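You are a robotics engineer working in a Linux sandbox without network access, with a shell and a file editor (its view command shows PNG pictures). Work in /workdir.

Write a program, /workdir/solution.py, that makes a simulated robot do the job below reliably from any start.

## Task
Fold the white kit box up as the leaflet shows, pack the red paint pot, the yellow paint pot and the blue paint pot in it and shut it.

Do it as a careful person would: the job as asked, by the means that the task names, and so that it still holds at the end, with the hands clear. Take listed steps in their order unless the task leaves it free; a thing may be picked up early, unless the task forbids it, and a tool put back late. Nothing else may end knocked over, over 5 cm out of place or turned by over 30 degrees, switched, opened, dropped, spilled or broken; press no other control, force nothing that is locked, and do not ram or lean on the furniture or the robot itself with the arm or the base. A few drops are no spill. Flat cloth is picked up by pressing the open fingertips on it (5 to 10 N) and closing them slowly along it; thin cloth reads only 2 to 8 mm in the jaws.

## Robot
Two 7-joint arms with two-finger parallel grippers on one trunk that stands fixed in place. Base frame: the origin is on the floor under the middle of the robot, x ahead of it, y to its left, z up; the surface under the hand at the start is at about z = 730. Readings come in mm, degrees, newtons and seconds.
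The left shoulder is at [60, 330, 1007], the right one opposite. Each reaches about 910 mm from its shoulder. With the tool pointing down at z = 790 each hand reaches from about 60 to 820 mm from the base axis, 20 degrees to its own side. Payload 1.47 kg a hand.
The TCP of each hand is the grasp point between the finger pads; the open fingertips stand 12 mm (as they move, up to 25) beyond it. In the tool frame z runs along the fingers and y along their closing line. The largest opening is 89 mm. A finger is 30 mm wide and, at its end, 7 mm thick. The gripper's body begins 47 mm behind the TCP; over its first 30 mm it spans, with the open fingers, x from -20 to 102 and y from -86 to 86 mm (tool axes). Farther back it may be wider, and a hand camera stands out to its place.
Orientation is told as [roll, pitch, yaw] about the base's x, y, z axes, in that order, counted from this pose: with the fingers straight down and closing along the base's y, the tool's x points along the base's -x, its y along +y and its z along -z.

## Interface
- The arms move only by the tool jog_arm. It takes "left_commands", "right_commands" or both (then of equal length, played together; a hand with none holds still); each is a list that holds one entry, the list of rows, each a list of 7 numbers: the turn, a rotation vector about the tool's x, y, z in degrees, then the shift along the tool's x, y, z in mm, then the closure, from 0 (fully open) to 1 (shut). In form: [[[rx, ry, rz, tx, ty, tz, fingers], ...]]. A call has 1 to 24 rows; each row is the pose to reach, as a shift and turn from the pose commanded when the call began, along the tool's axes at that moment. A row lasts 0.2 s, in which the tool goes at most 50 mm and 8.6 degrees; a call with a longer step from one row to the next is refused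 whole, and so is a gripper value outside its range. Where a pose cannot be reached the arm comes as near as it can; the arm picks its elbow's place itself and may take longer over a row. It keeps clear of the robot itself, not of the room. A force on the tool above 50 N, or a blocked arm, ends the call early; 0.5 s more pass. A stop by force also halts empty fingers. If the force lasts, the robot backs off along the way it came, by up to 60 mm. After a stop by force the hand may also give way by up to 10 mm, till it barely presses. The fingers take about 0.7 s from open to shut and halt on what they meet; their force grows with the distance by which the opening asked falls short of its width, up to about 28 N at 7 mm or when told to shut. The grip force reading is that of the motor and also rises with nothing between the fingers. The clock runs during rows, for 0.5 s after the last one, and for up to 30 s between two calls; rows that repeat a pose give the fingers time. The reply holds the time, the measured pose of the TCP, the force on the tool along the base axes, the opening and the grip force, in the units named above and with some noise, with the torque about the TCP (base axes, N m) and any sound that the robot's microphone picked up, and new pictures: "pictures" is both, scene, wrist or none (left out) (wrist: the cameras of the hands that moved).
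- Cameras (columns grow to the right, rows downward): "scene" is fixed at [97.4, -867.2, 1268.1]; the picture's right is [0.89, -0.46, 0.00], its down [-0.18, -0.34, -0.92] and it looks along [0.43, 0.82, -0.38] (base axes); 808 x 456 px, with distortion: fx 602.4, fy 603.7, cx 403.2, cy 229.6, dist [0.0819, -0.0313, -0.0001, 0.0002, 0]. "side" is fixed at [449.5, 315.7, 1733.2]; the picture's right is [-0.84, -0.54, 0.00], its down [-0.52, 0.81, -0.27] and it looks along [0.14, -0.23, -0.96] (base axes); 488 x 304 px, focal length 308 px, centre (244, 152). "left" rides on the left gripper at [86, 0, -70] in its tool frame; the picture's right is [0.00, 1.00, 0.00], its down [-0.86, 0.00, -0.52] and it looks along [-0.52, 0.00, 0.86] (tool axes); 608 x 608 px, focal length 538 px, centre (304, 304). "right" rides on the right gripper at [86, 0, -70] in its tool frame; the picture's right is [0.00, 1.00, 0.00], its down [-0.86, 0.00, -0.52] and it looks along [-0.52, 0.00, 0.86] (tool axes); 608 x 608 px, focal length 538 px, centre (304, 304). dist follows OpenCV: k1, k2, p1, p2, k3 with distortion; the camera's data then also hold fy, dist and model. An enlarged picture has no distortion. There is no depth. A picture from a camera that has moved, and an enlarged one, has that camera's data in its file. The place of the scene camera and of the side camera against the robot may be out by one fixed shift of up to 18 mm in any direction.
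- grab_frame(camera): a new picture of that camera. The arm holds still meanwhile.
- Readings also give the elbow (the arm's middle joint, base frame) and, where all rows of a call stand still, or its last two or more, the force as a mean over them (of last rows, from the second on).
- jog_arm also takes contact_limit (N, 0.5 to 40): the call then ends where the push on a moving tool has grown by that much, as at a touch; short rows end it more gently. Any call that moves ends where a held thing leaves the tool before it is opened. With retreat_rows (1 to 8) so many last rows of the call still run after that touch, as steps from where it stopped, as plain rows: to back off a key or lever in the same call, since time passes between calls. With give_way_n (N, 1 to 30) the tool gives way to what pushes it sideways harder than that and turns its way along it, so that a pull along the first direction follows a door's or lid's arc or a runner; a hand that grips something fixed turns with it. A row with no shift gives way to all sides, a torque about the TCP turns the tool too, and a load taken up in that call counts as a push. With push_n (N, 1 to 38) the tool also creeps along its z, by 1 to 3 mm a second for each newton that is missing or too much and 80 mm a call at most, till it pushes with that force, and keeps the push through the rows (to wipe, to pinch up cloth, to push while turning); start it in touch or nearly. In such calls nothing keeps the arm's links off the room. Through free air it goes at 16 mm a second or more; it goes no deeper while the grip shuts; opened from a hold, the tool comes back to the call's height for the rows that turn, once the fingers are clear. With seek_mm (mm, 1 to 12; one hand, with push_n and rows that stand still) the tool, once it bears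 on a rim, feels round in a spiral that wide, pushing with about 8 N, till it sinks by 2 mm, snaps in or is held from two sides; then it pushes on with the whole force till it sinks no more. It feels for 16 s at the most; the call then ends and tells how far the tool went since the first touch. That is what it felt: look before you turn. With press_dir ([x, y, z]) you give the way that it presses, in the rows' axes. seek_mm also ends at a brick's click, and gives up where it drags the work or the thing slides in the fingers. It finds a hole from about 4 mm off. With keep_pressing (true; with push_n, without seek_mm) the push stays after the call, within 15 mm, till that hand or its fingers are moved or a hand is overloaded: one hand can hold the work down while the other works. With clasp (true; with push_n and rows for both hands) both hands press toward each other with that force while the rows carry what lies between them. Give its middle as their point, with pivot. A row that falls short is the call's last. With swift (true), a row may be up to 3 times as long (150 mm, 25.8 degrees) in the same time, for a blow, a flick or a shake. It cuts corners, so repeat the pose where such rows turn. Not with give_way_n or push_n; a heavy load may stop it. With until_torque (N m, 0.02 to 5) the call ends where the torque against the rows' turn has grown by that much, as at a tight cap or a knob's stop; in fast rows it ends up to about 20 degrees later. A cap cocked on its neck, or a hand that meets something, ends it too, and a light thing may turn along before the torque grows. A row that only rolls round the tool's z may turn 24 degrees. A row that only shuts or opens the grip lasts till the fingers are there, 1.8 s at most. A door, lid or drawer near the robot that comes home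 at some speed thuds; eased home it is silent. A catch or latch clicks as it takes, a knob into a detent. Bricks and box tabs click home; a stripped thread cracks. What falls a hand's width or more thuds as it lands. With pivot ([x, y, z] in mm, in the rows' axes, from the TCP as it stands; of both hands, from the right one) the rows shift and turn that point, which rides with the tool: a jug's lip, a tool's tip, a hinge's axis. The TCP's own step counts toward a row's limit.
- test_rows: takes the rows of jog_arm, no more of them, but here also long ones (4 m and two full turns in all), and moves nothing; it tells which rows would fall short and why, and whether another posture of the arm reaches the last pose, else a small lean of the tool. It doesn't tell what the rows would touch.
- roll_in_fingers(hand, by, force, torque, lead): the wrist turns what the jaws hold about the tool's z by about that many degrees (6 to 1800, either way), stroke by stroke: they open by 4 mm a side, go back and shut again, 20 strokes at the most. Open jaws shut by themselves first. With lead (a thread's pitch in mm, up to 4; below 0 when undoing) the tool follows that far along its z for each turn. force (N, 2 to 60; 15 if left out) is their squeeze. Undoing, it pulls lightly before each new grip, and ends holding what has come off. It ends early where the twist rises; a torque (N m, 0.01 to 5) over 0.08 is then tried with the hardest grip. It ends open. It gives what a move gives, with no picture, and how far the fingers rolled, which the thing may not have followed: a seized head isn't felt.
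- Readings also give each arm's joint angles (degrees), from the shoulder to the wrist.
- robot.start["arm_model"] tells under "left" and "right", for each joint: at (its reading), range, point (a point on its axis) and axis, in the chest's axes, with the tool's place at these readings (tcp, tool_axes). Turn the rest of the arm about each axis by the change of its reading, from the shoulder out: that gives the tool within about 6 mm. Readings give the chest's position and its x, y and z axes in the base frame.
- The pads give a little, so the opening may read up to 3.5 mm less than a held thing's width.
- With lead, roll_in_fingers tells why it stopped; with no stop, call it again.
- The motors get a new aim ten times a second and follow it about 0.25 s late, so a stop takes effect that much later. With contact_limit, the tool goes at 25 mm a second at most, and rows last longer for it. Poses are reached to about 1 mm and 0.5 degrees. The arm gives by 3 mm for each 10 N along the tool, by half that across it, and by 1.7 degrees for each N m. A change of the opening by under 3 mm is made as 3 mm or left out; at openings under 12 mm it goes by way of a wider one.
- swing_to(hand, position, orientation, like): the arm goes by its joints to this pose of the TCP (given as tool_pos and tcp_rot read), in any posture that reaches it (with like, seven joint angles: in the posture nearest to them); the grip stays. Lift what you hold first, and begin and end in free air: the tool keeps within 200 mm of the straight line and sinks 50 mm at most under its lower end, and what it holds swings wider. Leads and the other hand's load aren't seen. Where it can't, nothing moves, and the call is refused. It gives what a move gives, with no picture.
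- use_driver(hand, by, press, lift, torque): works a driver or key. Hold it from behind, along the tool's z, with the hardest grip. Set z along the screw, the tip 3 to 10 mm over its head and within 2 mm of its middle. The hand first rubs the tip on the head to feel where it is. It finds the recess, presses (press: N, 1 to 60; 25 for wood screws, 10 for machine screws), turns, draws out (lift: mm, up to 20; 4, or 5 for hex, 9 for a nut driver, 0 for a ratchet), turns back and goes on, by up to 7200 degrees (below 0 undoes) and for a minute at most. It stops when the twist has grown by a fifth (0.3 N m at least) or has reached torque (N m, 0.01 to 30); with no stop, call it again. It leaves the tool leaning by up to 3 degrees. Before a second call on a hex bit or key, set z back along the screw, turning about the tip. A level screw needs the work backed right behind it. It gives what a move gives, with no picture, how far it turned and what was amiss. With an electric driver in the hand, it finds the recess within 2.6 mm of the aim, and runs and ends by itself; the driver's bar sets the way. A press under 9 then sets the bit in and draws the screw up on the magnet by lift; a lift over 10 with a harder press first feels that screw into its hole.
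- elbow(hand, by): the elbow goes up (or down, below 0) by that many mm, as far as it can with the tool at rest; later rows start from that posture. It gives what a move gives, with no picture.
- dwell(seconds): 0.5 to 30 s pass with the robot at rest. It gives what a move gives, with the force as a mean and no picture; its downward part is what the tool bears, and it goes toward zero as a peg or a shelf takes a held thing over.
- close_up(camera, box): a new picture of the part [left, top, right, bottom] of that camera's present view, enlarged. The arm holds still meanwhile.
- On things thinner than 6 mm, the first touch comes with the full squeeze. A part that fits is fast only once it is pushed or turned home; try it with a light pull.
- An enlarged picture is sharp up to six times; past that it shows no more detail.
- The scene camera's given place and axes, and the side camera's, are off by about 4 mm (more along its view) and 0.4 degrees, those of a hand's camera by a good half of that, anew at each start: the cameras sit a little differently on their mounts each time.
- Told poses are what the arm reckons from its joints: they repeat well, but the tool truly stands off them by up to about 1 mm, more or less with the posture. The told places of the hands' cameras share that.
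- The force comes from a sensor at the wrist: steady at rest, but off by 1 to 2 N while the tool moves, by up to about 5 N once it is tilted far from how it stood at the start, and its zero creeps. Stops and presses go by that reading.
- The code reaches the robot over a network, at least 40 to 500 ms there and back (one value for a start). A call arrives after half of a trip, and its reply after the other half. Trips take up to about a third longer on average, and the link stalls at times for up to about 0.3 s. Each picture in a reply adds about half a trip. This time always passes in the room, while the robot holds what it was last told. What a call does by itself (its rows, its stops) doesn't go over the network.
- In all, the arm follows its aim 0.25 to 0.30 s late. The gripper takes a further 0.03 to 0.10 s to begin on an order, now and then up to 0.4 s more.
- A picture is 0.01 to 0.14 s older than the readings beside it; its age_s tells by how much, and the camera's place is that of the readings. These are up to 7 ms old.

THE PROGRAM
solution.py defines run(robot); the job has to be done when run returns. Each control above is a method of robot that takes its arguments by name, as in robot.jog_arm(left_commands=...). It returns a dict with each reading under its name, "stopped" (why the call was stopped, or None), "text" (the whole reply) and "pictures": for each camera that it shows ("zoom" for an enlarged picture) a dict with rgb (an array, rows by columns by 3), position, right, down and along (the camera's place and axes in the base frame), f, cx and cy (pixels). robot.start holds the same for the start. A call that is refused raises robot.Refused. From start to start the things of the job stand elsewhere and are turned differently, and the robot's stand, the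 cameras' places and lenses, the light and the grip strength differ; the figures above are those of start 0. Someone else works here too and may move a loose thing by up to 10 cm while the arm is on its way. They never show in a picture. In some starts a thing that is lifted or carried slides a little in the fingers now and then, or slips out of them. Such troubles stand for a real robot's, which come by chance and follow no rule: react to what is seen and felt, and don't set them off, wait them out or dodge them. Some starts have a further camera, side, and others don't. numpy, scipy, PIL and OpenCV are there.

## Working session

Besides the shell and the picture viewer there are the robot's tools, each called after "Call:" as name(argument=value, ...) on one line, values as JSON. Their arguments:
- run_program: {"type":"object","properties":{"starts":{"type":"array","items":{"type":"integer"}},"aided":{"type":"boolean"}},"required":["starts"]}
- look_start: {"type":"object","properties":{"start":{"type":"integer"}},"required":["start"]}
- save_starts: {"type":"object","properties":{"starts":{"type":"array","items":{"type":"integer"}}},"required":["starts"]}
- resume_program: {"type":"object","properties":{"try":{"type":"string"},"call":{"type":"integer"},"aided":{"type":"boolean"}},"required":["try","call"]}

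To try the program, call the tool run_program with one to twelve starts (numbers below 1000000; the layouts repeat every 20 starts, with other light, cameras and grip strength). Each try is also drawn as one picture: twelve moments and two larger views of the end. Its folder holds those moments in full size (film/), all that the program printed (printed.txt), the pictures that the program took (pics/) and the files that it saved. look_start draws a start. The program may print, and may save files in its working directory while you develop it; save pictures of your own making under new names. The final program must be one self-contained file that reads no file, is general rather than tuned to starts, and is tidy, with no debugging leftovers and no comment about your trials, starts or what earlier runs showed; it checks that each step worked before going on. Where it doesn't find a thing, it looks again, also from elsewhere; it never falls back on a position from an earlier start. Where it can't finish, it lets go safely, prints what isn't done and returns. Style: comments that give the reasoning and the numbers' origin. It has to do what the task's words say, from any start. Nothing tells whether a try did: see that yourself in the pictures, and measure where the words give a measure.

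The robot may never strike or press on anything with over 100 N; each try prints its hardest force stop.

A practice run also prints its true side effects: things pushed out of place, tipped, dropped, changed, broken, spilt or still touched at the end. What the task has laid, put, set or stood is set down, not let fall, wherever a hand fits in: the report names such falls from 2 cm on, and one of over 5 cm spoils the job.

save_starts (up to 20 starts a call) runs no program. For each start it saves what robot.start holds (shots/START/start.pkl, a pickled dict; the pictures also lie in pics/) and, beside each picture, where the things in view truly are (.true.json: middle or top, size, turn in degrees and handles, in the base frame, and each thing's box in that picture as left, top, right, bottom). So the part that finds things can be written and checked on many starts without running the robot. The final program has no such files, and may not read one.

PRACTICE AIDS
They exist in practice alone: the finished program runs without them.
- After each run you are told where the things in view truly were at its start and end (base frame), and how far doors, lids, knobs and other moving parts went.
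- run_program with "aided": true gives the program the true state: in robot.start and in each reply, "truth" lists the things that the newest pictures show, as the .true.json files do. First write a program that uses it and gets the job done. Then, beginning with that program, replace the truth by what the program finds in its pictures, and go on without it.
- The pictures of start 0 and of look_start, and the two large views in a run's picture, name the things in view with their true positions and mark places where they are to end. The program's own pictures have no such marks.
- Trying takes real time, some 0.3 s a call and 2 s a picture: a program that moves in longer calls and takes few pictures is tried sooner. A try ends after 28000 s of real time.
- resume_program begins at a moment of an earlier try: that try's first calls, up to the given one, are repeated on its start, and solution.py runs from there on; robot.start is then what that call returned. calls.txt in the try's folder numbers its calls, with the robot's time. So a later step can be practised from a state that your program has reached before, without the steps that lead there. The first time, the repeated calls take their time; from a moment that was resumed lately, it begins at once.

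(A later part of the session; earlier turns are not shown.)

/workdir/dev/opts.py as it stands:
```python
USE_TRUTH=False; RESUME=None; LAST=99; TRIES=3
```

```bash
cd /workdir; sed -n 1,420p dev/p3_steps.py
```

```text
# ------------------------------------------------------------------------- looking, holding, sliding

class Job:
    """The robot and what it knows of the table."""

    def __init__(self, robot):
        self.robot, self.reply = robot, robot.start
        self.hands = {name: Hand(self, name) for name in ("left", "right")}
        self.box = self.table = None
        self.pots = {}
        self.unsure = {}        # creases worked since the last look, and the angles expected of them
        self.clicks = 0         # heard since the front wall was last raised

    def call(self, control, **arguments):
        try:
            self.reply = getattr(self.robot, control)(**arguments)
        except self.robot.Refused as refusal:
            raise Trouble(f"{control} was refused: {refusal}") from refusal
        self.clicks += self.reply["text"].count("click")
        return self.reply

    def place(self, side):
        return Place(self, self.box.centre, self.box.yaw, side)

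    def box_is_at(self, box):
        """Pots that stand in the box have gone along with it."""
        self.pots.update({colour: box.points([self.box.local(pot)])[0]
                          for colour, pot in self.pots.items() if in_box(self, pot)})
        self.box = box


def overlook(job, side, spot=None):
    """A picture from high over one hand's half of the table; it covers 700 mm square."""
    place = Place(job, spot or (530.0, 300.0 if side > 0 else -180.0), 0.0, side)
    place.worker.face(place.origin, place.tool(90, SIGHT_SLANT), 620.0)
    return Picture(place.worker)


def watch(place, from_afar=False):
    """The working hand looks at the box from its own side, clear of the other hand."""
    if from_afar:
        place.worker.face(place.point(0, 215), place.tool(90, 52), 430.0)
    else:
        place.worker.face(place.point(0, 92), place.tool(90, 35), 400.0)


def look(job, hand):
    """Find the box anew, and measure the creases that have been worked. Returns how far it has gone."""
    before = job.box
    box = fit_box(Picture(hand), before, job.unsure)
    if box is None:
        place = job.place(hand.side)
        hand.face(place.point(0, 60), place.tool(90, 42), 580.0)
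        box = fit_box(Picture(hand), before, {**before.angles, **job.unsure})
    if box is None:
        raise Trouble("the box is not to be seen")
    job.box_is_at(box)
    job.unsure = {}
    return box.distance(before)


def approach(job, side, hover, from_afar=False):
    """Bring the holding hand to hover(place); the other sees that the box is still there then."""
    place = job.place(side)
    watch(place, from_afar)
    place.holder.travel(*hover(place))
    if look(job, place.worker) > 20.0:
        raise Trouble("the box has been moved")
    return job.place(side)


def hold(job, side, u, v, newtons, against=(0, 0)):
    """Pin the card to the table at (u, v) with the shut fingers, leaning away from the other hand.

    The finger is also braced against a push that will come from that direction, which doubles
    what friction holds."""
    def hover(place):
        # The 2 degrees keep the tip from landing dead flat, which jolts.
        axes = place.holder.lean_to_reach([place.point(u, v), place.point(u, v - 10, 90)], place.tool(180, -30, -2))
        return place.point(u, v - 10, 85), axes, 0.0

    place = approach(job, side, hover, from_afar=v > LID_V)
    hand = place.holder
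    low = CARD + HALF_WIDE * abs(hand.axes[2, 0]) + HALF_THICK * abs(hand.axes[2, 1])
    if hand.go([(place.point(u, v, low + 4), hand.axes, 0.0)], touch=6.0):
        raise Trouble("something is in the holding hand's way")
    # An arm that is 40 mm from its aim counts as blocked.
    newtons = min(newtons, 29.0 / np.linalg.norm(hand.give() @ UP))
    hand.press(newtons * UP - 0.22 * newtons * (against[0] * place.u + against[1] * place.v))
    if look(job, place.worker) > 20.0:
        raise Trouble("the box has been moved")
    return job.place(side)


def release(hand):
    hand.unpress()
    hand.shift(75.0 * UP)


def pinch(job, side, spot, tool, least):
    """The holding hand takes a standing wall between its pads; `least` is what that must read."""
    place = approach(job, side, lambda at: (at.point(*spot) + 65.0 * UP, at.tool(tool[0]), 32.0), from_afar=True)
    hand = place.holder
    hand.go([(place.point(*spot) + 45.0 * UP, place.tool(*tool), 32.0)])
    if hand.go([(place.point(*spot), hand.axes, 32.0)], touch=5.0):
        raise Trouble("the fingers have landed on the wall")
    hand.grip(0.0, to_carry=True)
    if not least < hand.read("width") < least + 9.0:
        raise Trouble("the fingers have missed the wall")
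    return place


def pinch_front(job):
    """From the robot's side, which leaves the room over the box to the lid."""
    return pinch(job, job.box.side, (-15, -83, 31), (180, 0, -45), 5.0)


def unpinch(hand, width=30.0):
    """Leaning and turning in one move can flip the wrist, so the hand then comes upright."""
    hand.grip(width)
    hand.shift(72.0 * UP)
    upright = turn(UP, hand.lean_and_yaw(hand.axes)[1]) @ DOWN_POSE
    hand.go([(hand.aim(), hand.lean_to_reach([hand.aim()], upright), width)])


def way_to(box, centre):
    """The box's poses, 16 mm apart, on its way to stand square at that spot."""
    goal = box.moved(centre, 0.0)
    return [box.moved(box.centre + share * (goal.centre - box.centre), (1 - share) * box.yaw)
            for share in np.linspace(0.0, 1.0, int(box.distance(goal) / 16.0) + 2)]


def slide(job, take_hold, centre):
    """Slide the box over the table, by a wall, to stand square at that spot."""
    for _ in range(3):
        if job.box.distance(job.box.moved(centre, 0.0)) < 18.0:
            return
        place = take_hold(job)
        hand, way = place.holder, way_to(job.box, centre)
        turns = [turn(UP, box.yaw - job.box.yaw) for box in way]
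        hand.go([(np.append(box.centre, TABLE) + rotation @ (hand.aim() - place.origin), rotation @ hand.axes, 0.0)
                 for box, rotation in zip(way, turns)])
        job.box_is_at(way[-1])
        job.unsure = {name: job.box.angles[name] for name in ("near side", "far side")}
        unpinch(hand)
        watch(job.place(place.side), from_afar=True)
        look(job, place.worker)
    raise Trouble("the box does not follow the hand")


def stations(job):
    """Where the box is to stand for its walls, and where for its lid.

    Along x: with its base just on the table, no nearer than the elbows can fold (430), and with
    200 mm free behind it for a hand. Along y: so that an upright hand, which reaches 690 mm,
    gets behind the far side and the far wing, and the other hand across to hold the card."""
    x = max(job.table.edge + 115.0, min(430.0, job.table.back - 200.0))
    aside = np.sqrt(max(690.0 ** 2 - (x + 105.0) ** 2, 100.0 ** 2))
    return (x, 190.0), (x, 30.0 if job.box.side > 0 else min(190.0, aside - 62.0))


# ----------------------------------------------------------------------------------------- folding

class Edge:
    """The shut fingers, narrow side first, at the cut edge of a flap that lies on the table.

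    `a` counts from the crease out to the fingers' leading face. Only this side bites on the edge:
    the pads and the fingers' backs slope, and ride up over it."""

    def __init__(self, hand, crease, out, length, axes):
        self.hand, self.crease, self.out, self.length = hand, crease, out, length
        self.across = np.cross(UP, out)
        # A corner leads: a tip that lies flat on the table chatters as it slides, up to a force stop.
        self.axes = turn(self.across, -1.2) @ turn(out, 4.0) @ axes
        self.floor, self.free = 0.0, hand.force()

    def at(self, a, z, bias=0.0):
        return self.crease + self.out * (a + HALF_WIDE) + UP * z + bias, self.axes, 0.0

    def where(self):
        tip = self.hand.tip() - self.crease
        return tip @ self.out - HALF_WIDE, tip[2]

    def push(self):
        return (self.hand.force() - self.free) @ self.out

    def lower(self, a, z):
        """Go down to that height, gently since a quick landing jolts. Returns the height aimed at:
        close to its shoulder, the arm stands up to 4 mm off its aim."""
        self.hand.go([self.at(a, z + 8)], 20, settle=2)
        self.free = self.hand.force()
        z -= self.where()[1] - (z + 8)
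        self.hand.go([self.at(a, z + over) for over in (5, 3, 2, 1, 0)], settle=1)
        return z

    def feel_floor(self):
        """The card is 2.7 mm thick and the arm true to 1 mm, so the height is taken by touch."""
        a = self.length - 2 * HALF_WIDE - 8.0
        self.hand.travel(*self.at(a, 90))
        self.lower(a, 0.5)
        self.floor = self.where()[1] - CARD
        self.hand.go([self.at(a, 10), self.at(self.length + 8, 10)], 20)

    def load(self, edge, z, newtons):
        """Go down beside the edge and push on it. Returns where it is and how far the arm yields."""
        hand = self.hand
        hand.go([self.at(edge - 1.5, self.lower(edge + 8, z))], 4.0, settle=1)
        for _ in range(7):
            if self.push() > newtons - 1.8:
                return self.where()[0], hand.aim() - hand.tip()
            if self.push() < 2.0:
                hand.shift(-3.0 * self.out, settle=1)
            else:
                drag = (hand.force() - self.free) @ self.across * self.across
                hand.shift(-hand.give() @ (1.1 * (newtons - self.push()) * self.out - drag), 3.0, settle=1)
        raise Trouble("the fingers do not find the card's edge")

    def prise(self, aside):
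        """Lift a short flap to 50 degrees. Returns how far its crease is from where it was seen.

        An unbroken crease resists with 5 N at the edge, and friction there is about 0.45: with
        15 N of push the edge rides up on the fingertip. It slips off near 20 degrees, but then
        stays far enough up for the finger's side to bear on it."""
        hand, length, edge, crease = self.hand, self.length, self.length, self.crease
        for newtons in (15.0, 17.0, 19.0):
            self.crease = crease
            edge, bias = self.load(edge, self.floor - 0.6, newtons)
            give = hand.give()
            hand.go([self.at(edge - length * (1 - cos(t)), self.floor + length * sin(t),
                             bias - give @ (newtons * (cos(t) - 1) * self.out + (newtons * sin(t) - min(0.26 * t, 5.0)) * UP))
                     for t in np.linspace(0, 34, 8)[1:]])
            hand.go([self.at(edge + 8, 0.4 * length), self.at(edge + 8, 9, aside)], 10)
            self.crease = crease + aside
            edge, bias = self.load(edge - 1, self.floor + 1, newtons - 7)
            offset = edge - length * cos(9.6)
            hand.go([self.at(offset + length * cos(t), self.floor + 1 + length * (sin(t) - sin(6)), bias)
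                     for t in np.linspace(6, 50, 9)[1:]], settle=1)
            if self.push() > 2.0:
                return offset
            hand.go([self.at(edge + 9, self.where()[1] + 3), self.at(edge + 9, 9)], 15)
        raise Trouble("the flap slips off the fingers")

    def sweep(self, offset, start, angle, seconds):
        """Carry a raised flap on to that angle, let the crease relax there, and leave it."""
        radius, give = 0.79 * self.length, self.hand.give()

        def on(t):
            bias = -3.5 * give @ (sin(t) * self.out - cos(t) * UP)      # a broken crease resists with 3.5 N
            if t < 90:      # the finger's side bears on the edge; from upright on, its tip on the face
                return self.at(offset + self.length * cos(t) + CARD / 2 * sin(t),
                               min(radius, self.length * sin(t) - 7), bias)
            return self.at(offset + radius * cos(t) + CARD / 2 * sin(t), radius * sin(t) + CARD / 2 * (1 - cos(t)), bias)

        self.hand.go([on(t) for t in np.linspace(start, angle, 12)], settle=1)
        self.hand.job.call("dwell", seconds=seconds)
        self.hand.go([on(t) for t in np.linspace(angle, 70, 6)[1:]] + [self.at(offset + 0.6 * self.length, 95)], 25)


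# name: where the card is held, where the crease is worked, how far the fingers step along it once
# the flap is up (away from the holder, or toward the middle), the way the flap points, its length,
# the tool's yaw (camera over the card, save where the holder is), the angle to bend it to, the
# seconds to keep it there, and the least angle at which it has to stay.
# The sides can go no farther, since their ears then meet the card; they stay at 84. The wings stay
# at 95 and so slip into the box. The flap stays at 55: the lid has no catch, and only a flap that
# springs against the front wall keeps it down.
FLAPS = {
    "near side": ((10, -55), (-SIDE_U, 5), 35, (-1, 0), 53.0, 180, 146, 8.0, 76),
    "far side": ((-30, -55), (SIDE_U, 5), 35, (1, 0), 53.0, 0, 146, 8.0, 76),
    "flap": ((0, 195), (0, FLAP_V), 0, (0, 1), 45.7, 270, 100, 0.5, 44),
    "far wing": ((-35, 195), (WING_U, 268), -12, (1, 0), 44.6, 0, 166, 3.0, 88),
    "near wing": ((35, 195), (-WING_U, 268), -12, (-1, 0), 44.6, 180, 166, 3.0, 88),
}


def fold_flap(job, name):
    """Stand up a side, a wing or the lid's flap."""
    held, crease, aside, out, length, yaw, angle, seconds, least = FLAPS[name]
    on_lid = held[1] > LID_V
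    # The left hand works the sides, unless the elbow would have to fold to less than 230 mm.
    cramped = np.linalg.norm(job.box.points([(-175.0, 0.0)])[0, :2] - job.hands["left"].shoulder[:2]) < 230.0
    side = job.box.side if on_lid else -1 if cramped and name == "near side" else 1
    place = hold(job, side, *held, 33.0, out)
    for _ in range(3):
        edge = Edge(place.worker, place.point(*crease), out[0] * place.u + out[1] * place.v, length, place.tool(yaw))
        start, job.unsure = job.box.angles[name], {name: least + 7.0}
        if start < 35.0:
            edge.feel_floor()
            edge.sweep(edge.prise(aside * place.v), 60.0, angle, seconds)
        elif start < least:
            edge.crease = edge.crease + aside * place.v
            place.worker.travel(*edge.at(length * cos(start) + 12, 90))
            place.worker.go([edge.at(length * cos(start) + 12, length * sin(start) - 14)], 20)
            edge.sweep(0.0, start, angle + 3.0, seconds + 2.0)
        watch(place, on_lid)
        look(job, place.worker)
        if job.box.angles[name] >= least:
            return release(place.holder)
        place = job.place(side)
    raise Trouble(f"the {name} stays at {job.box.angles[name]:.0f} degrees")


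def fingertip(axes):
    """The corners of the shut fingers' lowest 20 mm, from their tip."""
    sections = ((HALF_WIDE, HALF_THICK, 0), (HALF_WIDE, HALF_THICK, 20), (8, 12.5, 8.5), (8, 12.5, 20))
    return np.array([(x * wide, y * thick, -up) for wide, thick, up in sections for x in (1, -1) for y in (1, -1)]) @ axes.T


def sweep_ear(place, sign):
    """Swing an ear round to 167 degrees, so that it stays at about 88: any farther in, and the
    inner wall would come down on its top edge.

    The fingers lean away from the holder and push low down: a push near the top would tip the
    side inward and wedge the ear's lower corner on the card."""
    hand = place.worker
    axes = hand.lean_to_reach([place.point(sign * 145, 130, 13), place.point(sign * 75, 40, 13)], place.tool(270, 20))

    def on(t, clear=0.0):
        along, normal = place.axes @ [-sign * sin(t), cos(t), 0], place.axes @ [sign * cos(t), sin(t), 0]
        # The crease resists most at first, so the fingers begin far out on the ear.
        spot = place.point(sign * (SIDE_U + 1.5), EAR_V, 13) + (46.0 - t / 20.0) * along
        return spot + normal * (CARD / 2 + clear - (fingertip(axes) @ normal).min()), axes, 0.0

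    first = on(-10, 20.0)                       # the ear may be bent back, and its side lean out
    hand.travel(first[0] + 75.0 * UP, axes, 0.0)
    hand.go([first], 20)
    if np.linalg.norm(hand.tip() - first[0]) > 4.0:
        raise Trouble("the fingers have landed on an ear")
    hand.go([on(t, -1.0) for t in np.linspace(0, 167, 18)], 25, settle=4)
    back = [on(t) for t in np.linspace(167, 80, 6)[1:]]
    hand.go(back + [(back[-1][0] + 75.0 * UP, axes, 0.0)], 25)


def fold_ears(job, end):
    """Fold in the two ears at the "back" or "front"."""
    side = job.box.side if end == "back" else -job.box.side
    # An ear's 5 N would turn the box about a lighter hold, or one farther from it.
    place = hold(job, side, 0, -25, 32.0)
    for which, sign in SIGNS.items():
        name = f"{which} {end} ear"
        if job.box.angles[name] < 75.0:
            job.unsure = {f"{which} side": 76.0, name: 88.0}
            sweep_ear(job.place(side), sign)
            watch(place)
            look(job, place.worker)
        if job.box.angles[name] < 75.0:
            raise Trouble(f"the {name} does not stay in")
    release(place.holder)


def square_sides(job, place):
    """Folding the ears pushes the sides out, and their creases let them stay so: push them back."""
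    hand = place.worker
    for which, sign in SIGNS.items():
        if job.box.angles[f"{which} side"] > 81.0:
            continue
        job.unsure[f"{which} side"] = 85.0
        out = sign * place.u
        axes = hand.lean_to_reach([place.point(sign * 140, -20, 30)], place.tool(180))
        spot = place.point(sign * SIDE_U, 40, 38) - out * (fingertip(axes) @ out).min()
        hand.travel(spot + 30.0 * out + 55.0 * UP, axes, 0.0)
        hand.go([(spot + 30.0 * out, axes, 0.0)])
        hand.go([(spot, axes, 0.0)], 8, settle=1)
        hand.go([(spot + 15.0 * out, axes, 0.0), (spot + 15.0 * out + 55.0 * UP, axes, 0.0)], 25)
    watch(place)
    look(job, hand)
    if min(job.box.angles["near side"], job.box.angles["far side"]) < 78.0:
        raise Trouble("a side stands too far out for the front wall")


def prise_front(place):
    """Lift the long front flap, so that its edge stays 24 mm up. Returns the place of the front wall's crease.

    Pushed end on, the flap buckles at the wall top with the front wall still flat, so the edge
    is led round that crease, the push growing from 11 to 17 N as friction allows."""
    hand, length = place.worker, WALL_HIGH + WALL_TOP + INNER_WALL
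    edge = Edge(hand, place.point(0, WALL_V), place.v, length, place.tool(90))
    edge.feel_floor()
    end, bias = edge.load(length, edge.floor - 0.6, 10.0)
    give, push = hand.give(), edge.push()

    def on(t, newtons):
        a = WALL_HIGH + WALL_TOP * cos(t / 2) + INNER_WALL * cos(t) + CARD / 2 * sin(t)
        z = WALL_TOP * sin(t / 2) + INNER_WALL * sin(t) + CARD / 2 * (1 - cos(t))
        slope = t - min(t / 3, 17.0)
        force = (newtons * cos(slope) - push) * edge.out + newtons * sin(slope) * UP
        return edge.at(end - length + a, edge.floor + z, bias - give @ force)

    hand.go([on(*point) for point in ((3, 11), (8, 13), (14, 15), (20, 16), (27, 17), (34, 17), (41, 17),
                                      (48, 16), (55, 15), (62, 15), (69, 14))], 8, settle=1)
    lifted = edge.push() > 2.5
    hand.go([on(60, 6), edge.at(100, 42), edge.at(125, 42), edge.at(125, 60)], 12)
    if not lifted:
        raise Trouble("the front flap slips off the fingers")
    return edge.crease + edge.out * (end - length + 0.8) + UP * edge.floor


# Ways of the inner fingertip: out from the front wall's crease, up, the tool's lean, the opening.
# With the flap's edge on their back, the leaning fingers rise steeply: that bends the front wall's
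# crease, where a level push would bend only the inner wall's.
LIFT = ((98, 20, 37, 0), (90, 31, 37, 0))
STAND_UP = ((78, 41, 37, 0), (62, 54, 37, 0), (42, 66, 37, 0), (20, 78, 37, 0), (0, 84, 37, 0),
            (-18, 87, 37, 20), (-36, 84, 37, 44))
# A wall that has been up before leans at 40 to 50 degrees; the outer finger alone stands it up.
STAND_UP_AGAIN = ((-4, 125, 37, 85), (-4, 76, 37, 85), (-40, 85, 37, 85), (-63, 94, 37, 85), (-40, 84, 37, 56))
# Astride the wall, the inner finger draws the inner wall down. It slides toward the crease as it goes
# and so pulls the wall against the outer finger: a wall pushed inward levers the ears into the way.
ROLL_OVER = ((-46, 73, 37, 62), (-47, 63, 37, 63), (-44, 54, 35, 57), (-40.5, 46, 29, 49.5), (-36, 39, 21, 41.5),
             (-31, 32, 12, 34.5), (-25, 27, 4, 27.5), (-18, 26, 0, 20))


def go_under(hand, poses):
    """Slip the fingers under the flap and begin to lift it.

    A step in a finger's back stands 14 mm above the tip and has to pass under the flap's edge, so
    the tip's lower corner keeps within 1 mm of the table."""
    for _ in range(3):
        hand.go(poses((128, 60, 37, 0), (128, 12, 37, 0)), 20, settle=2)
        free, low = hand.force(), 4.6 - (hand.tip() - hand.aim())[2]
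        hand.go(poses((124, low, 37, 0), (104, low, 37, 0)), 6, settle=1)
        hand.go(poses(*LIFT), 8, settle=2)
```

```bash
cd /workdir; sed -n 420,885p dev/p3_steps.py; cat dev/h.py
```

```text
        hand.go(poses(*LIFT), 8, settle=2)
        if np.linalg.norm(hand.force() - free) < 4.0:           # a sliding edge pushes with 2 N, a caught one with 6
            return
        hand.go(poses((80, 39, 37, 0), (128, 30, 37, 0)), 10)   # bent farther, the edge stays higher
    raise Trouble("the fingers do not get under the front flap")


def roll_over(place, flat):
    """Raise the front wall and turn its inner wall in. Ends with the wall between the fingers."""
    hand = place.worker
    # 35 mm off the middle, where the palm comes to lie once the hand leans along the wall.
    crease = (prise_front(place) if flat else place.point(0, WALL_V)) + 35.0 * place.u

    def poses(*way):
        return [(crease + place.v * (a + width / 2 * cos(lean)) + UP * (z - width / 2 * sin(lean)),
                 place.tool(180, lean), width) for a, z, lean, width in way]

    if flat:
        go_under(hand, poses)
    hand.go(poses(*(STAND_UP if flat else STAND_UP_AGAIN)), 10 if flat else 20, settle=1)
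    hand.go(poses(*ROLL_OVER), 5, settle=1)
    if np.linalg.norm(hand.tip() - hand.aim()) > 16.0 or hand.read("width") > 38.0:     # a free wall leaves 30
        raise Trouble("the inner wall does not go down")
    middle = crease - 3.5 * place.v
    hand.go([(middle + 30.0 * UP, place.tool(180, 0, -20), 20.0), (middle + 28.0 * UP, place.tool(180, 0, -45), 20.0),
             (middle + 22.0 * UP, place.tool(180, 0, -45), 18.0)], 10, settle=1)


def press_wall(hand):
    """Press the wall top flat with the edge of the palm.

    With the hand leaning 45 degrees along the wall, the palm meets the top when the tips are 21 mm up."""
    free = hand.force() * [1, 1, 0]
    hand.unloaded = hand.aim()
    for newtons in (8.0, 14.0, 20.0, 25.0, 29.0, 32.0, 35.0, 37.0):     # the tabs take about 27 N
        hand.shift(-hand.give() @ (newtons * UP - (hand.force() - free)), 3, settle=2)
    hand.job.call("dwell", seconds=8.0)
    spot, hand.unloaded = hand.unloaded, None
    hand.go([(spot + 1.0 * UP, hand.axes, hand.width)], 5, settle=1)
    unpinch(hand)


def lock_front(job, side):
    """Raise the front wall, roll its inner wall over the ears and click the tabs into their slots."""
    square_sides(job, hold(job, side, 0, -50, 30.0, (0, 0.6)))
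    place = job.place(side)
    if job.box.angles["front wall"] < 82.0:
        job.clicks = 0
    job.unsure = {"front wall": 50.0, "wall top": 35.0, "inner wall": 75.0}     # should the tabs not take
    roll_over(place, flat=job.box.angles["front wall"] < 25.0)
    # One full squeeze brings the tabs over their slots. The pads stick, so after it they only guide.
    place.worker.grip(0.0)
    if place.worker.read("width") > 14.0:       # the two walls with an ear between them read 9
        raise Trouble("the inner wall has not turned in")
    place.worker.grip(7.0)
    release(place.holder)
    press_wall(place.worker)
    if job.clicks < 2:
        raise Trouble("the front wall's tabs have not clicked home")


def fold_front(job):
    """Lock the front wall, unless both tabs have clicked already, and see that it stays up by itself."""
    side = -job.box.side
    if job.clicks < 2:
        lock_front(job, side)
    job.box = job.box.bent({"wall top": 87.0, "inner wall": 93.0, "near front ear": 90.0, "far front ear": 90.0})
    job.unsure = {"front wall": 90.0, "near side": 89.0, "far side": 89.0}
    place = job.place(side)
    watch(place)
    look(job, place.worker)
    if job.box.angles["front wall"] < 82.0:
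        job.clicks = 0
        raise Trouble("the front wall does not stay up")


# ---------------------------------------------------------------------------------------- the pots

# In the box, clear of each other, of the fingers, and of where the wings and the flap come down.
# The last three are spares, for when a pot has come down elsewhere.
POT_SPOTS = ((47, 28), (-47, 28), (0, -22), (50, -22), (-50, -22), (0, 30))
POT_GRIP = 6.0                                  # the fingertips' height over a pot's bottom


def find_pots(job, colours=POTS):
    """Look over the table for these pots, from other spots too if one is hidden."""
    found = {}
    for side, spot in ((-1, None), (-1, (640.0, -260.0)), (-1, (500.0, 30.0)), (1, None)):
        if spot:
            overlook(job, 1)
        found.update(overlook(job, side, spot).pots())
        if all(colour in found for colour in colours):
            return job.pots.update(found)
    raise Trouble("a paint pot is not to be seen")


def pot_tool(job, hand, spot):
    """Camera toward the shoulder: a lean for reach is then about the closing line, and the pads
    stay upright on the pot. In the box, the fingers close along the nearest wall."""
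    out, (u, v) = spot - hand.shoulder, np.abs(job.box.local(spot))
    yaw = hand.side * max(hand.side * np.degrees(np.arctan2(out[1], out[0])) + 12.0, -10.0)
    if u < SIDE_U and v < WALL_V:
        yaw = job.box.yaw + (90.0 * hand.side if WALL_V - v < SIDE_U - u else 0.0)
    return hand.lean_to_reach([spot + 10.0 * UP, spot + 100.0 * UP], turn(UP, yaw) @ DOWN_POSE)


def pot_grip(spot, axes):
    return spot + UP * (POT_GRIP + HALF_WIDE * abs(axes[2, 0]) + POT_RADIUS * abs(axes[2, 1]))


def holds_pot(hand):
    return 2 * POT_RADIUS - 7.0 < hand.read("width") < 2 * POT_RADIUS + 5.0 and hand.width < 2 * POT_RADIUS - 7.0


def hover_over(job, hand, colour):
    """Bring the hand over a pot, and see from there that the pot has not been moved meanwhile."""
    for _ in range(4):
        pot = job.pots[colour]
        hand.travel(pot + 95.0 * UP, pot_tool(job, hand, pot), OPENING)
        seen = Picture(hand).pots()
        job.pots.update(seen)
        if colour not in seen:
            find_pots(job, [colour])
        elif np.linalg.norm(seen[colour] - pot) < 12.0:
            return
    raise Trouble(f"the {colour} pot does not stay in its place")


def pick_pot(job, hand, colour):
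    grip = pot_grip(job.pots[colour] + CARD * UP, hand.axes)
    hand.go([(grip + 55.0 * UP, hand.axes, 66.0)], 15)
    if hand.go([(grip, hand.axes, 66.0)], touch=5.0):
        raise Trouble(f"the fingers have met something over the {colour} pot")
    hand.grip(30.0, to_carry=True)
    if not holds_pot(hand):
        raise Trouble(f"the fingers have missed the {colour} pot")
    hand.pot = colour


def set_down(hand, spot):
    """Lower the pot until it stands, since it may have slid in the fingers, and only then let go."""
    grip = pot_grip(spot, hand.axes)
    hand.go([(grip + (hand.aim() - grip)[2] * UP, hand.axes, hand.width)])
    if not holds_pot(hand):
        raise Trouble("the pot has slipped from the fingers")
    if hand.go([(grip - 5.0 * UP, hand.axes, hand.width)], touch=4.0) and hand.tip()[2] > grip[2] + 22.0:
        raise Trouble("something is under the pot")
    hand.go([(hand.tip() + 0.5 * UP, hand.axes, hand.width)])
    hand.pot = None
    hand.grip(58.0)
    hand.shift(85.0 * UP)
    hand.grip(OPENING)


def pot_hand(job, colour):
    return job.hands["right" if job.pots[colour][1] < 280.0 else "left"]


def work_area(job):
    """On the plan: where the blank and the low parts of the hands have still to pass."""
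    box, (for_walls, for_lid) = job.box, stations(job)

    def strip(at, half, v, to_v):
        return cells(at.points([(half, v), (half, to_v), (-half, to_v), (-half, v)]))

    outlines = []
    if box.angles["front wall"] < 80.0:
        outlines += [cells(slab.reshape(-1, 3)) for at in way_to(box, for_walls) for slab in at.slabs()]
        box = box.moved(for_walls, 0.0)
        outlines += [strip(box, 160, -160, 160), strip(box, 90, -300, 0)]       # the roll-over's knuckles
    for at in way_to(box, for_lid):
        outlines += [strip(at, 110, -110, 350), strip(at, 140, 140, 300)]
    outlines += [strip(at, 180, 240, 290), strip(at, 20, 300, 390)]             # the fingers round the lid
    return fill(PLAN.shape[:2], outlines)


def clear_way(job):
    """Set aside the pots that stand in the way of the folding."""
    for _ in range(7):
        loose = [colour for colour in POTS if not in_box(job, job.pots[colour])]
        overlook(job, 1)
        find_pots(job, loose)
        from_work = clearance(1 - work_area(job))
        in_way = [colour for colour in loose
                  if from_work[tuple(np.round(cells(job.pots[colour])[::-1]).astype(int))] < POT_RADIUS + 10.0]
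        if not in_way:
            return
        colour = in_way[0]
        hand = pot_hand(job, colour)
        # The nearest spot within easy reach that has room for the fingers all round.
        room = np.minimum(from_work, clearance(job.table.bare))
        for other in set(POTS) - {colour}:
            room = np.minimum(room, np.linalg.norm(PLAN - job.pots[other], axis=2) - POT_RADIUS - 10.0)
        reach = np.linalg.norm((PLAN - hand.shoulder)[..., :2], axis=2)
        cost = (np.linalg.norm(PLAN - job.pots[colour], axis=2) + 50.0 * np.maximum(55.0 - room, 0.0)
                + 5.0 * np.maximum(reach - 680.0, 0.0) + 5.0 * np.maximum(300.0 - reach, 0.0))
        spot = PLAN[np.unravel_index(cost.argmin(), cost.shape)]
        hover_over(job, hand, colour)
        pick_pot(job, hand, colour)
        hand.shift((POT_HIGH + 10.0) * UP, 20)
        axes = pot_tool(job, hand, spot)
        hand.go([(pot_grip(spot, axes) + (POT_HIGH + 10.0) * UP, axes, hand.width)])
        set_down(hand, spot)
    raise Trouble("there is no room for the pots")


def in_box(job, pot):
    """Whether a pot stands where the wings (5 mm in from the sides) and the flap will miss it."""
    u, v = job.box.local(pot)
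    return job.box.angles["front wall"] > 80.0 and abs(u) < 60.0 and -38.0 < v < 52.0


def free_spot(job, colour):
    """The first spot in the box with room for a pot and for the fingers before and behind it."""
    others = np.array([job.box.local(job.pots[other]) for other in POTS if other != colour])

    def room(spot):
        across, along = np.abs(others - spot).T
        return min(np.hypot(across, np.maximum(along - 20.0, 0.0)).min(), 2 * POT_RADIUS + 4.0)

    return max(POT_SPOTS, key=room)


def pack(job, colour):
    """Set a pot into the box and see it stand there."""
    hand = pot_hand(job, colour)
    watch(job.place(-hand.side), from_afar=True)
    hover_over(job, hand, colour)
    if in_box(job, job.pots[colour]):
        return
    pick_pot(job, hand, colour)
    over, spot = WALL_HIGH + 20.0, [free_spot(job, colour)]     # the front wall is 58 mm high, and a pot may slide
    hand.shift(over * UP, 20)
    for _ in range(3):
        goal = job.box.points(spot)[0] + CARD * UP
        axes = hand.lean_to_reach([goal, goal + 100.0 * UP], turn(UP, job.box.yaw) @ DOWN_POSE)
        hand.go([(pot_grip(goal, axes) + over * UP, axes, hand.width)], 45.0)
        if look(job, job.place(-hand.side).worker) < 6.0:
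            break
    set_down(hand, job.box.points(spot)[0] + CARD * UP)
    seen = Picture(hand).pots()
    job.pots.update(seen)
    if colour not in seen or not in_box(job, seen[colour]):
        raise Trouble(f"the {colour} pot does not stand in the box")


def count_pots(job):
    """See all three pots in the box at once, before the lid hides them."""
    place = job.place(job.box.side)
    for _ in range(3):
        watch(job.place(-place.side), from_afar=True)
        watch(place)
        look(job, place.worker)
        seen = Picture(place.worker).pots()
        missing = [colour for colour in POTS if colour not in seen or not in_box(job, seen[colour])]
        if not missing:
            return
        find_pots(job, missing)
        pack(job, missing[0])
    raise Trouble(f"the {missing[0]} pot is not in the box")


# ----------------------------------------------------------------------------------------- the lid

def on_lid(wall, lid, r, flap=0.0, s=0.0):
    """(v, z) of a point on the outside of the lid, r from its crease, or s on along its flap,
    and the outward normal there; wall, lid and flap are the three creases' angles."""
    point = np.array([WALL_V, CARD / 2])
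    for length, t in ((WALL_HIGH, wall), (r, wall + lid), (s, wall + lid + flap)):
        point = point + length * np.array([cos(t), sin(t)])
    normal = np.array([sin(t), -cos(t)])
    return point + CARD / 2 * normal, normal


def upper_finger(place, point, normal, lean, width, bias=0.0):
    """The pose at which the upper finger of a hand that leans along v touches that point."""
    up = np.array([-np.sign(lean) * cos(lean), abs(sin(lean))])
    pad = point if up @ normal > 0 else point - HALF_THICK * up
    return place.point(0, *(pad - up * width / 2)) + bias, place.tool(180, lean, -2), width


def raise_lid(job):
    """Break the lid's two creases, so that it stays off the table and a hand can get under it.

    One hand tips the box by its front wall, the other slips under the lid and carries it over."""
    place = pinch_front(job)
    hand, holder, job.unsure = place.worker, place.holder, {"back wall": 37.0, "lid": 12.0}
    wedge, level = place.tool(180, 37, -2), (holder.aim(), holder.axes, 0.0)
    hand.travel(place.point(0, 365, 100), wedge, 0.0)
    hand.go([(place.point(0, 365, 10), wedge, 0.0)])
    pivot, tip = place.point(0, -WALL_V - CARD / 2), turn(place.u, 9.0 * place.side)
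    holder.go([(pivot + tip @ (level[0] - pivot), tip @ level[1], 0.0)], 2, settle=1)
    hand.go([(place.point(0, 305, 10), wedge, 0.0), (place.point(0, 285, 35), wedge, 0.0)], 20)
    holder.go([level], 2, settle=1)

    def under(wall, lid):
        return upper_finger(place, *on_lid(wall, lid, 143.0), 37, 0.0)

    hand.go([under(wall, 0) for wall in range(20, 91, 10)] + [under(90, lid) for lid in (10, 20, 30, 36)], 20, settle=1)
    hand.go([under(90, 20)] + [under(wall, 0) for wall in (90, 75, 60, 45, 30)] + [(place.point(0, 310, 110), wedge, 0.0)])
    hand.go([(place.point(0, 370, 130), wedge, 0.0)])
    holder.grip(18.0)
    holder.shift(-9.0 * UP, 5, settle=1)
    press_wall(holder)                          # each pinch has squeezed the wall top up by 3 degrees
    watch(place, from_afar=True)
    look(job, hand)
    if job.box.angles["back wall"] + job.box.angles["lid"] < 30.0:
        raise Trouble("the lid has not come up")


def shut_lid(job):
    """One hand brings the lid over; the other backs the front wall and tucks the flap in."""
    side = job.box.side
    if job.box.angles["back wall"] + job.box.angles["lid"] < 30.0:
        raise_lid(job)

    def before_wall(at, v, z):
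        return upper_finger(at, np.array([v, z]), np.array([-1.0, 0.0]), -52, 40.0)

    place = approach(job, side, lambda at: before_wall(at, -125, 130), from_afar=True)
    hand, tucker, job.unsure = place.worker, place.holder, {"back wall": 88.0, "lid": 93.0}
    job.box = job.box.bent({"back wall": 55.0, "lid": 56.0, "flap": 70.0})      # should the lid spring back
    backing = before_wall(place, -88.5, 46)
    tucker.go([before_wall(place, -120, 46), backing], 25)

    # Open by 62 mm, the upper finger carries the lid while the lower one backs the back wall.
    def astride(wall, lid, r, lean=31.0, newtons=0.0):
        return upper_finger(place, *on_lid(wall, lid, r), lean, 62.0, -newtons * hand.give() @ UP)

    def bearing(lid, newtons):
        run = on_lid(90, lid, 57.0)[0] - [88.3, 47.0]       # from the lower finger on the back wall
        return astride(90, lid, 57.0, np.degrees(np.arctan2(run[1], -run[0])), newtons)

    def tuck(lid, flap, s, newtons):
        point, normal = on_lid(90, lid, LID_LONG, flap, s)
        return upper_finger(place, point, normal, -52, 40.0, -newtons * tucker.give() @ place.axes @ [0, *normal])

    first = astride(25, 10, 130)
    hand.travel(first[0] + 70.0 * place.v + 30.0 * UP, first[1], 62.0)
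    hand.go([first] + [astride(wall, 15, 130) for wall in (35, 50, 60, 70, 80, 90)]
            + [astride(90, lid, r) for lid, r in ((25, 125), (35, 115), (45, 95), (53, 75), (60, 60), (66, 57))], 15, settle=1)
    # Bent to 110 degrees, the flap's edge clears the double wall; its push then draws the lid down.
    tucker.go([before_wall(place, -125, 50), before_wall(place, -130, 110), tuck(66, 45, 32, 0)], 20, settle=1)
    for part in (((66, 58, 32, 0), (66, 70, 32, 2)), ((66, 80, 31, 3.5), (67, 90, 30, 5)),
                 ((68, 100, 29, 5.5), (69, 110, 28, 6)), ((73, 110, 28, 6), (76, 110, 28, 6), (77.5, 109, 27.5, 6))):
        tucker.go([tuck(*point) for point in part], 6, settle=1)
    hand.go([bearing(72, 3.0), bearing(79, 3.0)], 5, settle=1)
    tucker.shift(-20.0 * place.v, 5, settle=1)
    tucker.go([before_wall(place, -110, 46), backing], 12)
    hand.go([bearing(83, 4.0), bearing(87, 5.0), bearing(91, 6.0), bearing(92, 10.0)], 3, settle=1)
    job.call("dwell", seconds=12.0)             # the lid's crease relaxes while it is held
    hand.shift(10.0 * UP + 3.0 * place.v, 3)
    hand.shift(60.0 * UP, 20)
    tucker.shift(-40.0 * place.v + 30.0 * UP)
    watch(place, from_afar=True)
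    # Seen slantwise from a corner, a lid that has risen stands out against the table.
    tucker.face(place.point(0, 0, 30), job.place(-side).tool(45, 48, -12), 360.0)
    look(job, tucker)
    if job.box.angles["back wall"] + job.box.angles["lid"] < 175.0:
        raise Trouble("the lid does not stay down")


# ----------------------------------------------------------------------------------------- the job

def raise_arms(job):
    """Start both arms from one posture, elbow up and the last joint mid-range."""
    for side in (1, -1):
        place = Place(job, (500.0, 330.0 if side > 0 else -200.0), 0.0, side)
        rotation = Rotation.from_matrix(place.tool(90, SIGHT_SLANT) @ DOWN_POSE).as_euler("xyz", degrees=True)
        job.call("swing_to", hand=place.worker.name, position=place.point(0, 0, 450).tolist(),
                 orientation=rotation.tolist(), like=[0.0, 0.0, 0.0, 90.0, 0.0, 80.0, -90.0])
        place.worker.sync()


def survey(job):
    """Find the blank, the pots and the table's bounds, and learn how the cameras sit."""
    for left, right in ((None, None), ((480.0, 160.0), None), (None, (500.0, 30.0))):
        pictures = [overlook(job, 1, left), overlook(job, -1, right)]
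        job.box = find_blank(pictures)
        if job.box:
            break
    else:
        raise Trouble("the blank is not to be seen")
    calibrate(job, pictures)
    find_pots(job)
    job.table = TableTop(pictures, job.box, job.pots)


def calibrate(job, pictures):
    """A camera's error turns with the hand and the blank does not: two yaws tell them apart."""
    pictures = list(pictures)
    for side in (1, -1):
        place = job.place(side)
        watch(place)
        pictures.append(Picture(place.worker))
        place.worker.face(place.point(0, 92), place.tool(180, 12, -SIGHT_SLANT), 400.0)
        pictures.append(Picture(place.worker))
        overlook(job, side)
    job.box = fit_mounts(pictures, job.box)


def let_go(job):
    """Take all load off, set a held pot back where it was, and lift the hands clear, the holding one last."""
    for hand in sorted(job.hands.values(), key=lambda hand: (hand.unloaded is not None, -hand.width)):
        try:
            hand.unpress()
            colour, hand.pot = hand.pot, None
            if colour and holds_pot(hand):
                hand.travel(hand.aim() + 30.0 * UP, hand.axes, hand.width)
                set_down(hand, job.pots[colour])
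            if hand.aim()[2] < TABLE + 85.0 and hand.read("width") > 1.5:
                unpinch(hand, min(hand.read("width") + 25.0, OPENING))
            elif hand.aim()[2] < TABLE + 85.0:
                hand.shift(-70.0 * hand.axes[:, 2], 10)
        except Trouble as trouble:
            print(f"While letting go, {trouble}.")


def pinch_side(job):
    return pinch(job, -1, (-98, 0, 20), (270,), 0.5)


def at_station(station, step, *arguments):
    """The step, done with the box at that station; if it stands elsewhere, it is slid there."""
    def placed(job):
        centre = stations(job)[station]
        if job.box.distance(job.box.moved(centre, 0.0)) > 30.0:
            clear_way(job)
            slide(job, (pinch_side, pinch_front)[station], centre)
        step(job, *arguments)
    return placed


STEPS = [
    ("bring the arms up", raise_arms),
    ("find the things", survey),
    ("clear the way", clear_way),
    ("fold up the near side", lambda job: fold_flap(job, "near side")),
    ("fold up the far side", at_station(0, fold_flap, "far side")),
    ("fold in the back ears", at_station(0, fold_ears, "back")),
    ("fold in the front ears", at_station(0, fold_ears, "front")),
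    ("keep the way clear", clear_way),
    ("fold and lock the front wall", at_station(0, fold_front)),
    ("fold up the lid's flap", at_station(1, fold_flap, "flap")),
    ("fold up the far wing", at_station(1, fold_flap, "far wing")),
    ("fold up the near wing", at_station(1, fold_flap, "near wing")),
    *((f"pack the {colour} pot", lambda job, colour=colour: pack(job, colour)) for colour in POTS),
    ("count the pots", count_pots),
    ("shut the lid", at_station(1, shut_lid)),
]


def run(robot):
    job = Job(robot)
    for number, (what, step) in enumerate(STEPS):
        for _ in range(3):
            try:
                step(job)
                break
            except Trouble as trouble:
                print(f"Could not {what}: {trouble}.")
                let_go(job)
        else:
            print("Not done: " + ", ".join(what for what, _ in STEPS[number:]) + ".")
            return
    print("The box is folded, packed and shut.")


# ======================= test harness (not part of the program) =======================
import sys as _sys, pickle as _pk, os as _os, time as _time
np.set_printoptions(suppress=True,precision=1,linewidth=200)
_log=open('log.txt','w'); _views=open('views.pkl','wb'); _S=dict(calls=0,truth={},job=None,fresh=set())
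def log(*a): print(*[round(float(x),1) if isinstance(x,float) else x for x in a],file=_log,flush=True)
def _who():
    f=_sys._getframe(2); out=[]
    while f and len(out)<2:
        n=f.f_code.co_name
        if n not in('shift','grip','travel','_go','<lambda>','run','face'): out.append(n)
        f=f.f_back
    return '<'.join(out)
class _Robot:
    def __init__(s,r): s._r=r; s.start=dict(r.start); s.Refused=r.Refused
    def __getattr__(s,k):
        def f(**a):
            r=getattr(s._r,k)(**a); _S['calls']+=1; _S['last']=r
            if r.get('truth'): _S['truth'].update({t['name']:t for t in r['truth']}); _S['fresh']={t['name'] for t in r['truth']}
            if k not in('grab_frame','close_up'):
                for l in r['text'].split('\n'):
                    h=l.split(':')[0]
                    if not (h in ('stops so far','time','chest position','chest axes') or h.startswith(('left_','right_')) or 'joints allow' in h or 'as much as was asked' in l or 'of its own' in l): log('  NOTE',l[:200],*([r['left_wrist_force'],r['right_wrist_force']] if l.startswith('stopped') else []))
            return r
        return f
_SPH=np.array([(0,0,10,16),(0,0,-20,20),(0,25,-42,26),(0,-25,-42,26),(0,15,-72,38),(0,-15,-72,38),(-10,0,-105,48),(0,0,-150,48),(0,0,-200,50),(0,0,-247,55),(95,0,-80,30),(70,0,-110,16),(48,0,-130,16)],float)
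_go0=Hand.go
def _go(s,way,step=30.0,settle=0,touch=None):
    o=[h for h in s.job.hands.values() if h is not s][0]; op,oa=o.measured(); Q=op+_SPH[:,:3]@oa.T
    best=min((np.linalg.norm((p+_SPH[:,:3]@a.T)[:,None]-Q[None],axis=2)-_SPH[:,3][:,None]-_SPH[:,3][None]).min() for p,a,w in s.spread(way,step))
    try: return _go0(s,way,step,settle,touch)
    finally:
        b=s.job.box; t=s.tip()-TABLE*UP
        if b is not None: P=s.job.place(b.side); t=P.axes.T@(s.tip()-P.origin)
        log(f" {_S['calls']} {s.name[0]} {_who()}",t,'F',s.force(),'w',float(s.read('width')),'q',s.read('joint angles').round().astype(int)[[3,5,6]],f'CLOSE {best:.0f}' if best<20 else '',*([_S['truth'].get('white kit box '+k,{}).get('now') for k in('front wall','wall top','inner wall','left front ear','right front ear')] if 'press_wall' in _who() or 'roll' in _who() or '_front' in _who() else []))
Hand.go=_go
_SHORT={'near side':'NS','far side':'FS','near back ear':'NBE','far back ear':'FBE','near front ear':'NFE','far front ear':'FFE','front wall':'FW','wall top':'WT','inner wall':'IW','back wall':'BW','lid':'LID','near wing':'NW','far wing':'FWG','flap':'LF'}
def _show(b): return f"({b.centre[0]:.1f},{b.centre[1]:.1f},{b.yaw:.1f}) "+' '.join(f'{v}={b.angles[k]:.0f}' for k,v in _SHORT.items() if abs(b.angles[k])>0.6)
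def _tname(k,side): return 'white kit box '+k.replace('near','left' if side>0 else 'right').replace('far','right' if side>0 else 'left').replace('wing','lid wing').replace('flap','lid flap')
def _true_box(before=None):
    T=_S['truth']
    if 'white kit box' not in T: return None
    b=T['white kit box']; yaw=b['yaw']; side=1 if abs(yaw)<90 else -1; yaw=(yaw+90)%180-90
    A=dict(before.angles) if before else dict.fromkeys(PANELS,0.0)
    for k in _SHORT:
        n=k.replace('near','left' if side>0 else 'right').replace('far','right' if side>0 else 'left').replace('wing','lid wing').replace('flap','lid flap')
        if 'white kit box '+n in _S['fresh']: A[k]=float(T['white kit box '+n]['now'])
    P=[T['white kit box '+k].get('pivot') for k in('front wall','back wall','lid') if 'white kit box '+k in _S['fresh'] and (k!='lid' or abs(A['back wall'])<1)]
    if len(P)>1:
        d=(np.array(P[-1])-P[0])*side; y2=np.degrees(np.arctan2(-d[0],d[1]))
        if np.hypot(*d[:2])>150: yaw=float(np.clip(y2,yaw-0.5,yaw+0.5))
    return Box(b['centre'][:2],yaw,side,A)
_pic0=Picture.__init__
def _pic(s,hand):
    _pic0(s,hand); job=hand.job; d=dict(_S['last']['pictures'][hand.name]); d['rgb']=cv2.imencode('.png',np.asarray(d['rgb']))[1]
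    t=_true_box(job.box); b=job.box; f=_sys._getframe(1)
    pack_=lambda b:None if b is None else (b.centre,b.yaw,b.side,b.angles)
    _pk.dump(dict(call=_S['calls'],hand=hand.name,who=_who(),data=d,reply={k:v for k,v in job.reply.items() if k not in('pictures','truth')},width={n:h.width for n,h in job.hands.items()},true=pack_(t),prior=pack_(b),bent=dict(job.unsure),mount=hand.mount.copy(),pots={c:_S['truth'][c+' paint pot']['centre'] for c in POTS if c+' paint pot' in _S['fresh']},step=_S.get('step')),_views); _views.flush()
Picture.__init__=_pic
_fit0=fit_box
def fit_box(picture,before,unsure):
    t0=_time.process_time(); f=_fit0(picture,before,unsure); t=_true_box(before)
    if f is None: log('LOOK',_S['calls'],'NONE', 'TRUE '+_show(t) if t else ''); return None
    if t is None: log('LOOK',_S['calls'],_show(f)); return f
    bad=np.linalg.norm(f.centre-t.centre)>3.5 or abs(f.yaw-t.yaw)>1.3 or any(abs(f.angles[k]-t.angles[k])>6 for k in unsure if k in _SHORT and _tname(k,t.side) in _S['fresh'])
    log('LOOK',_S['calls'],_show(t),'err',f.centre-t.centre,round(f.yaw-t.yaw,1),*[f'{_SHORT[k]}:{f.angles[k]:.0f}' for k in unsure if k in _SHORT],'MISFIT' if bad else '')
    return t if bad and USE_TRUTH else f
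def _wrap(n,what,step):
    def f(job):
        _S['step']=what; log('STEP',n,what,'call',_S['calls'],'t',job.reply['time'])
        try: return step(job)
        except Trouble as e: log('TROUBLE',e); raise
    return f
exec(open('/workdir/dev/opts.py').read())
STEPS=[(w,_wrap(n,w,s)) for n,(w,s) in enumerate(STEPS)]
_run0=run
def run(robot):
    r=_Robot(robot)
    base=_pk.load(open('/workdir/shots/0/start.pkl','rb'))
    for k in('arm_model','chest position'): r.start.setdefault(k,base[k])
    job=Job(r); first=0
    if RESUME:
        c=[(_pk.load(open(f'/workdir/runs/{old}/state{first}.pkl','rb')),first,old) for old,first in (RESUME if isinstance(RESUME,list) else [RESUME])]
        st,first,old=min(c,key=lambda e:sum(np.abs(np.array(e[0]['reply'][k])-r.start[k]).sum() for k in('left_tool_pos','right_tool_pos','left_joint angles','right_joint angles')) if 'left_tool_pos' in r.start else 0); log('RESUMED',old,first)
        job.box=Box(*st['box']); job.pots=st['pots']; job.unsure=st.get('unsure',{}); job.table=TableTop.__new__(TableTop); job.table.__dict__.update(st['table']); _S['calls']=st['calls']
        for n,h in job.hands.items(): h.__dict__.update(st['hands'][n])
        job.reply=st['reply']
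    for n,(what,step) in list(enumerate(STEPS))[first:LAST+1]:
        if job.table: _pk.dump(dict(box=(job.box.centre,job.box.yaw,job.box.side,job.box.angles),pots=job.pots,unsure=job.unsure,table=job.table.__dict__,calls=_S['calls'],reply={k:v for k,v in job.reply.items() if k not in('pictures','truth')},hands={k:{a:v for a,v in h.__dict__.items() if a!='job'} for k,h in job.hands.items()}),open(f'state{n}.pkl','wb'))
        for k in range(TRIES):
            try: step(job); break
            except Trouble as e:
                print(f'Could not {what}: {e}.')
                if k<TRIES-1: let_go(job)
        else:
            log('FAILED',what); return
        if n==1: log('TABLE',job.table.edge,job.table.back,stations(job),job.pots,[h.mount for h in job.hands.values()])
    log('DONE t',job.reply['time'])
if 'INJECT' in globals(): exec(INJECT)
```

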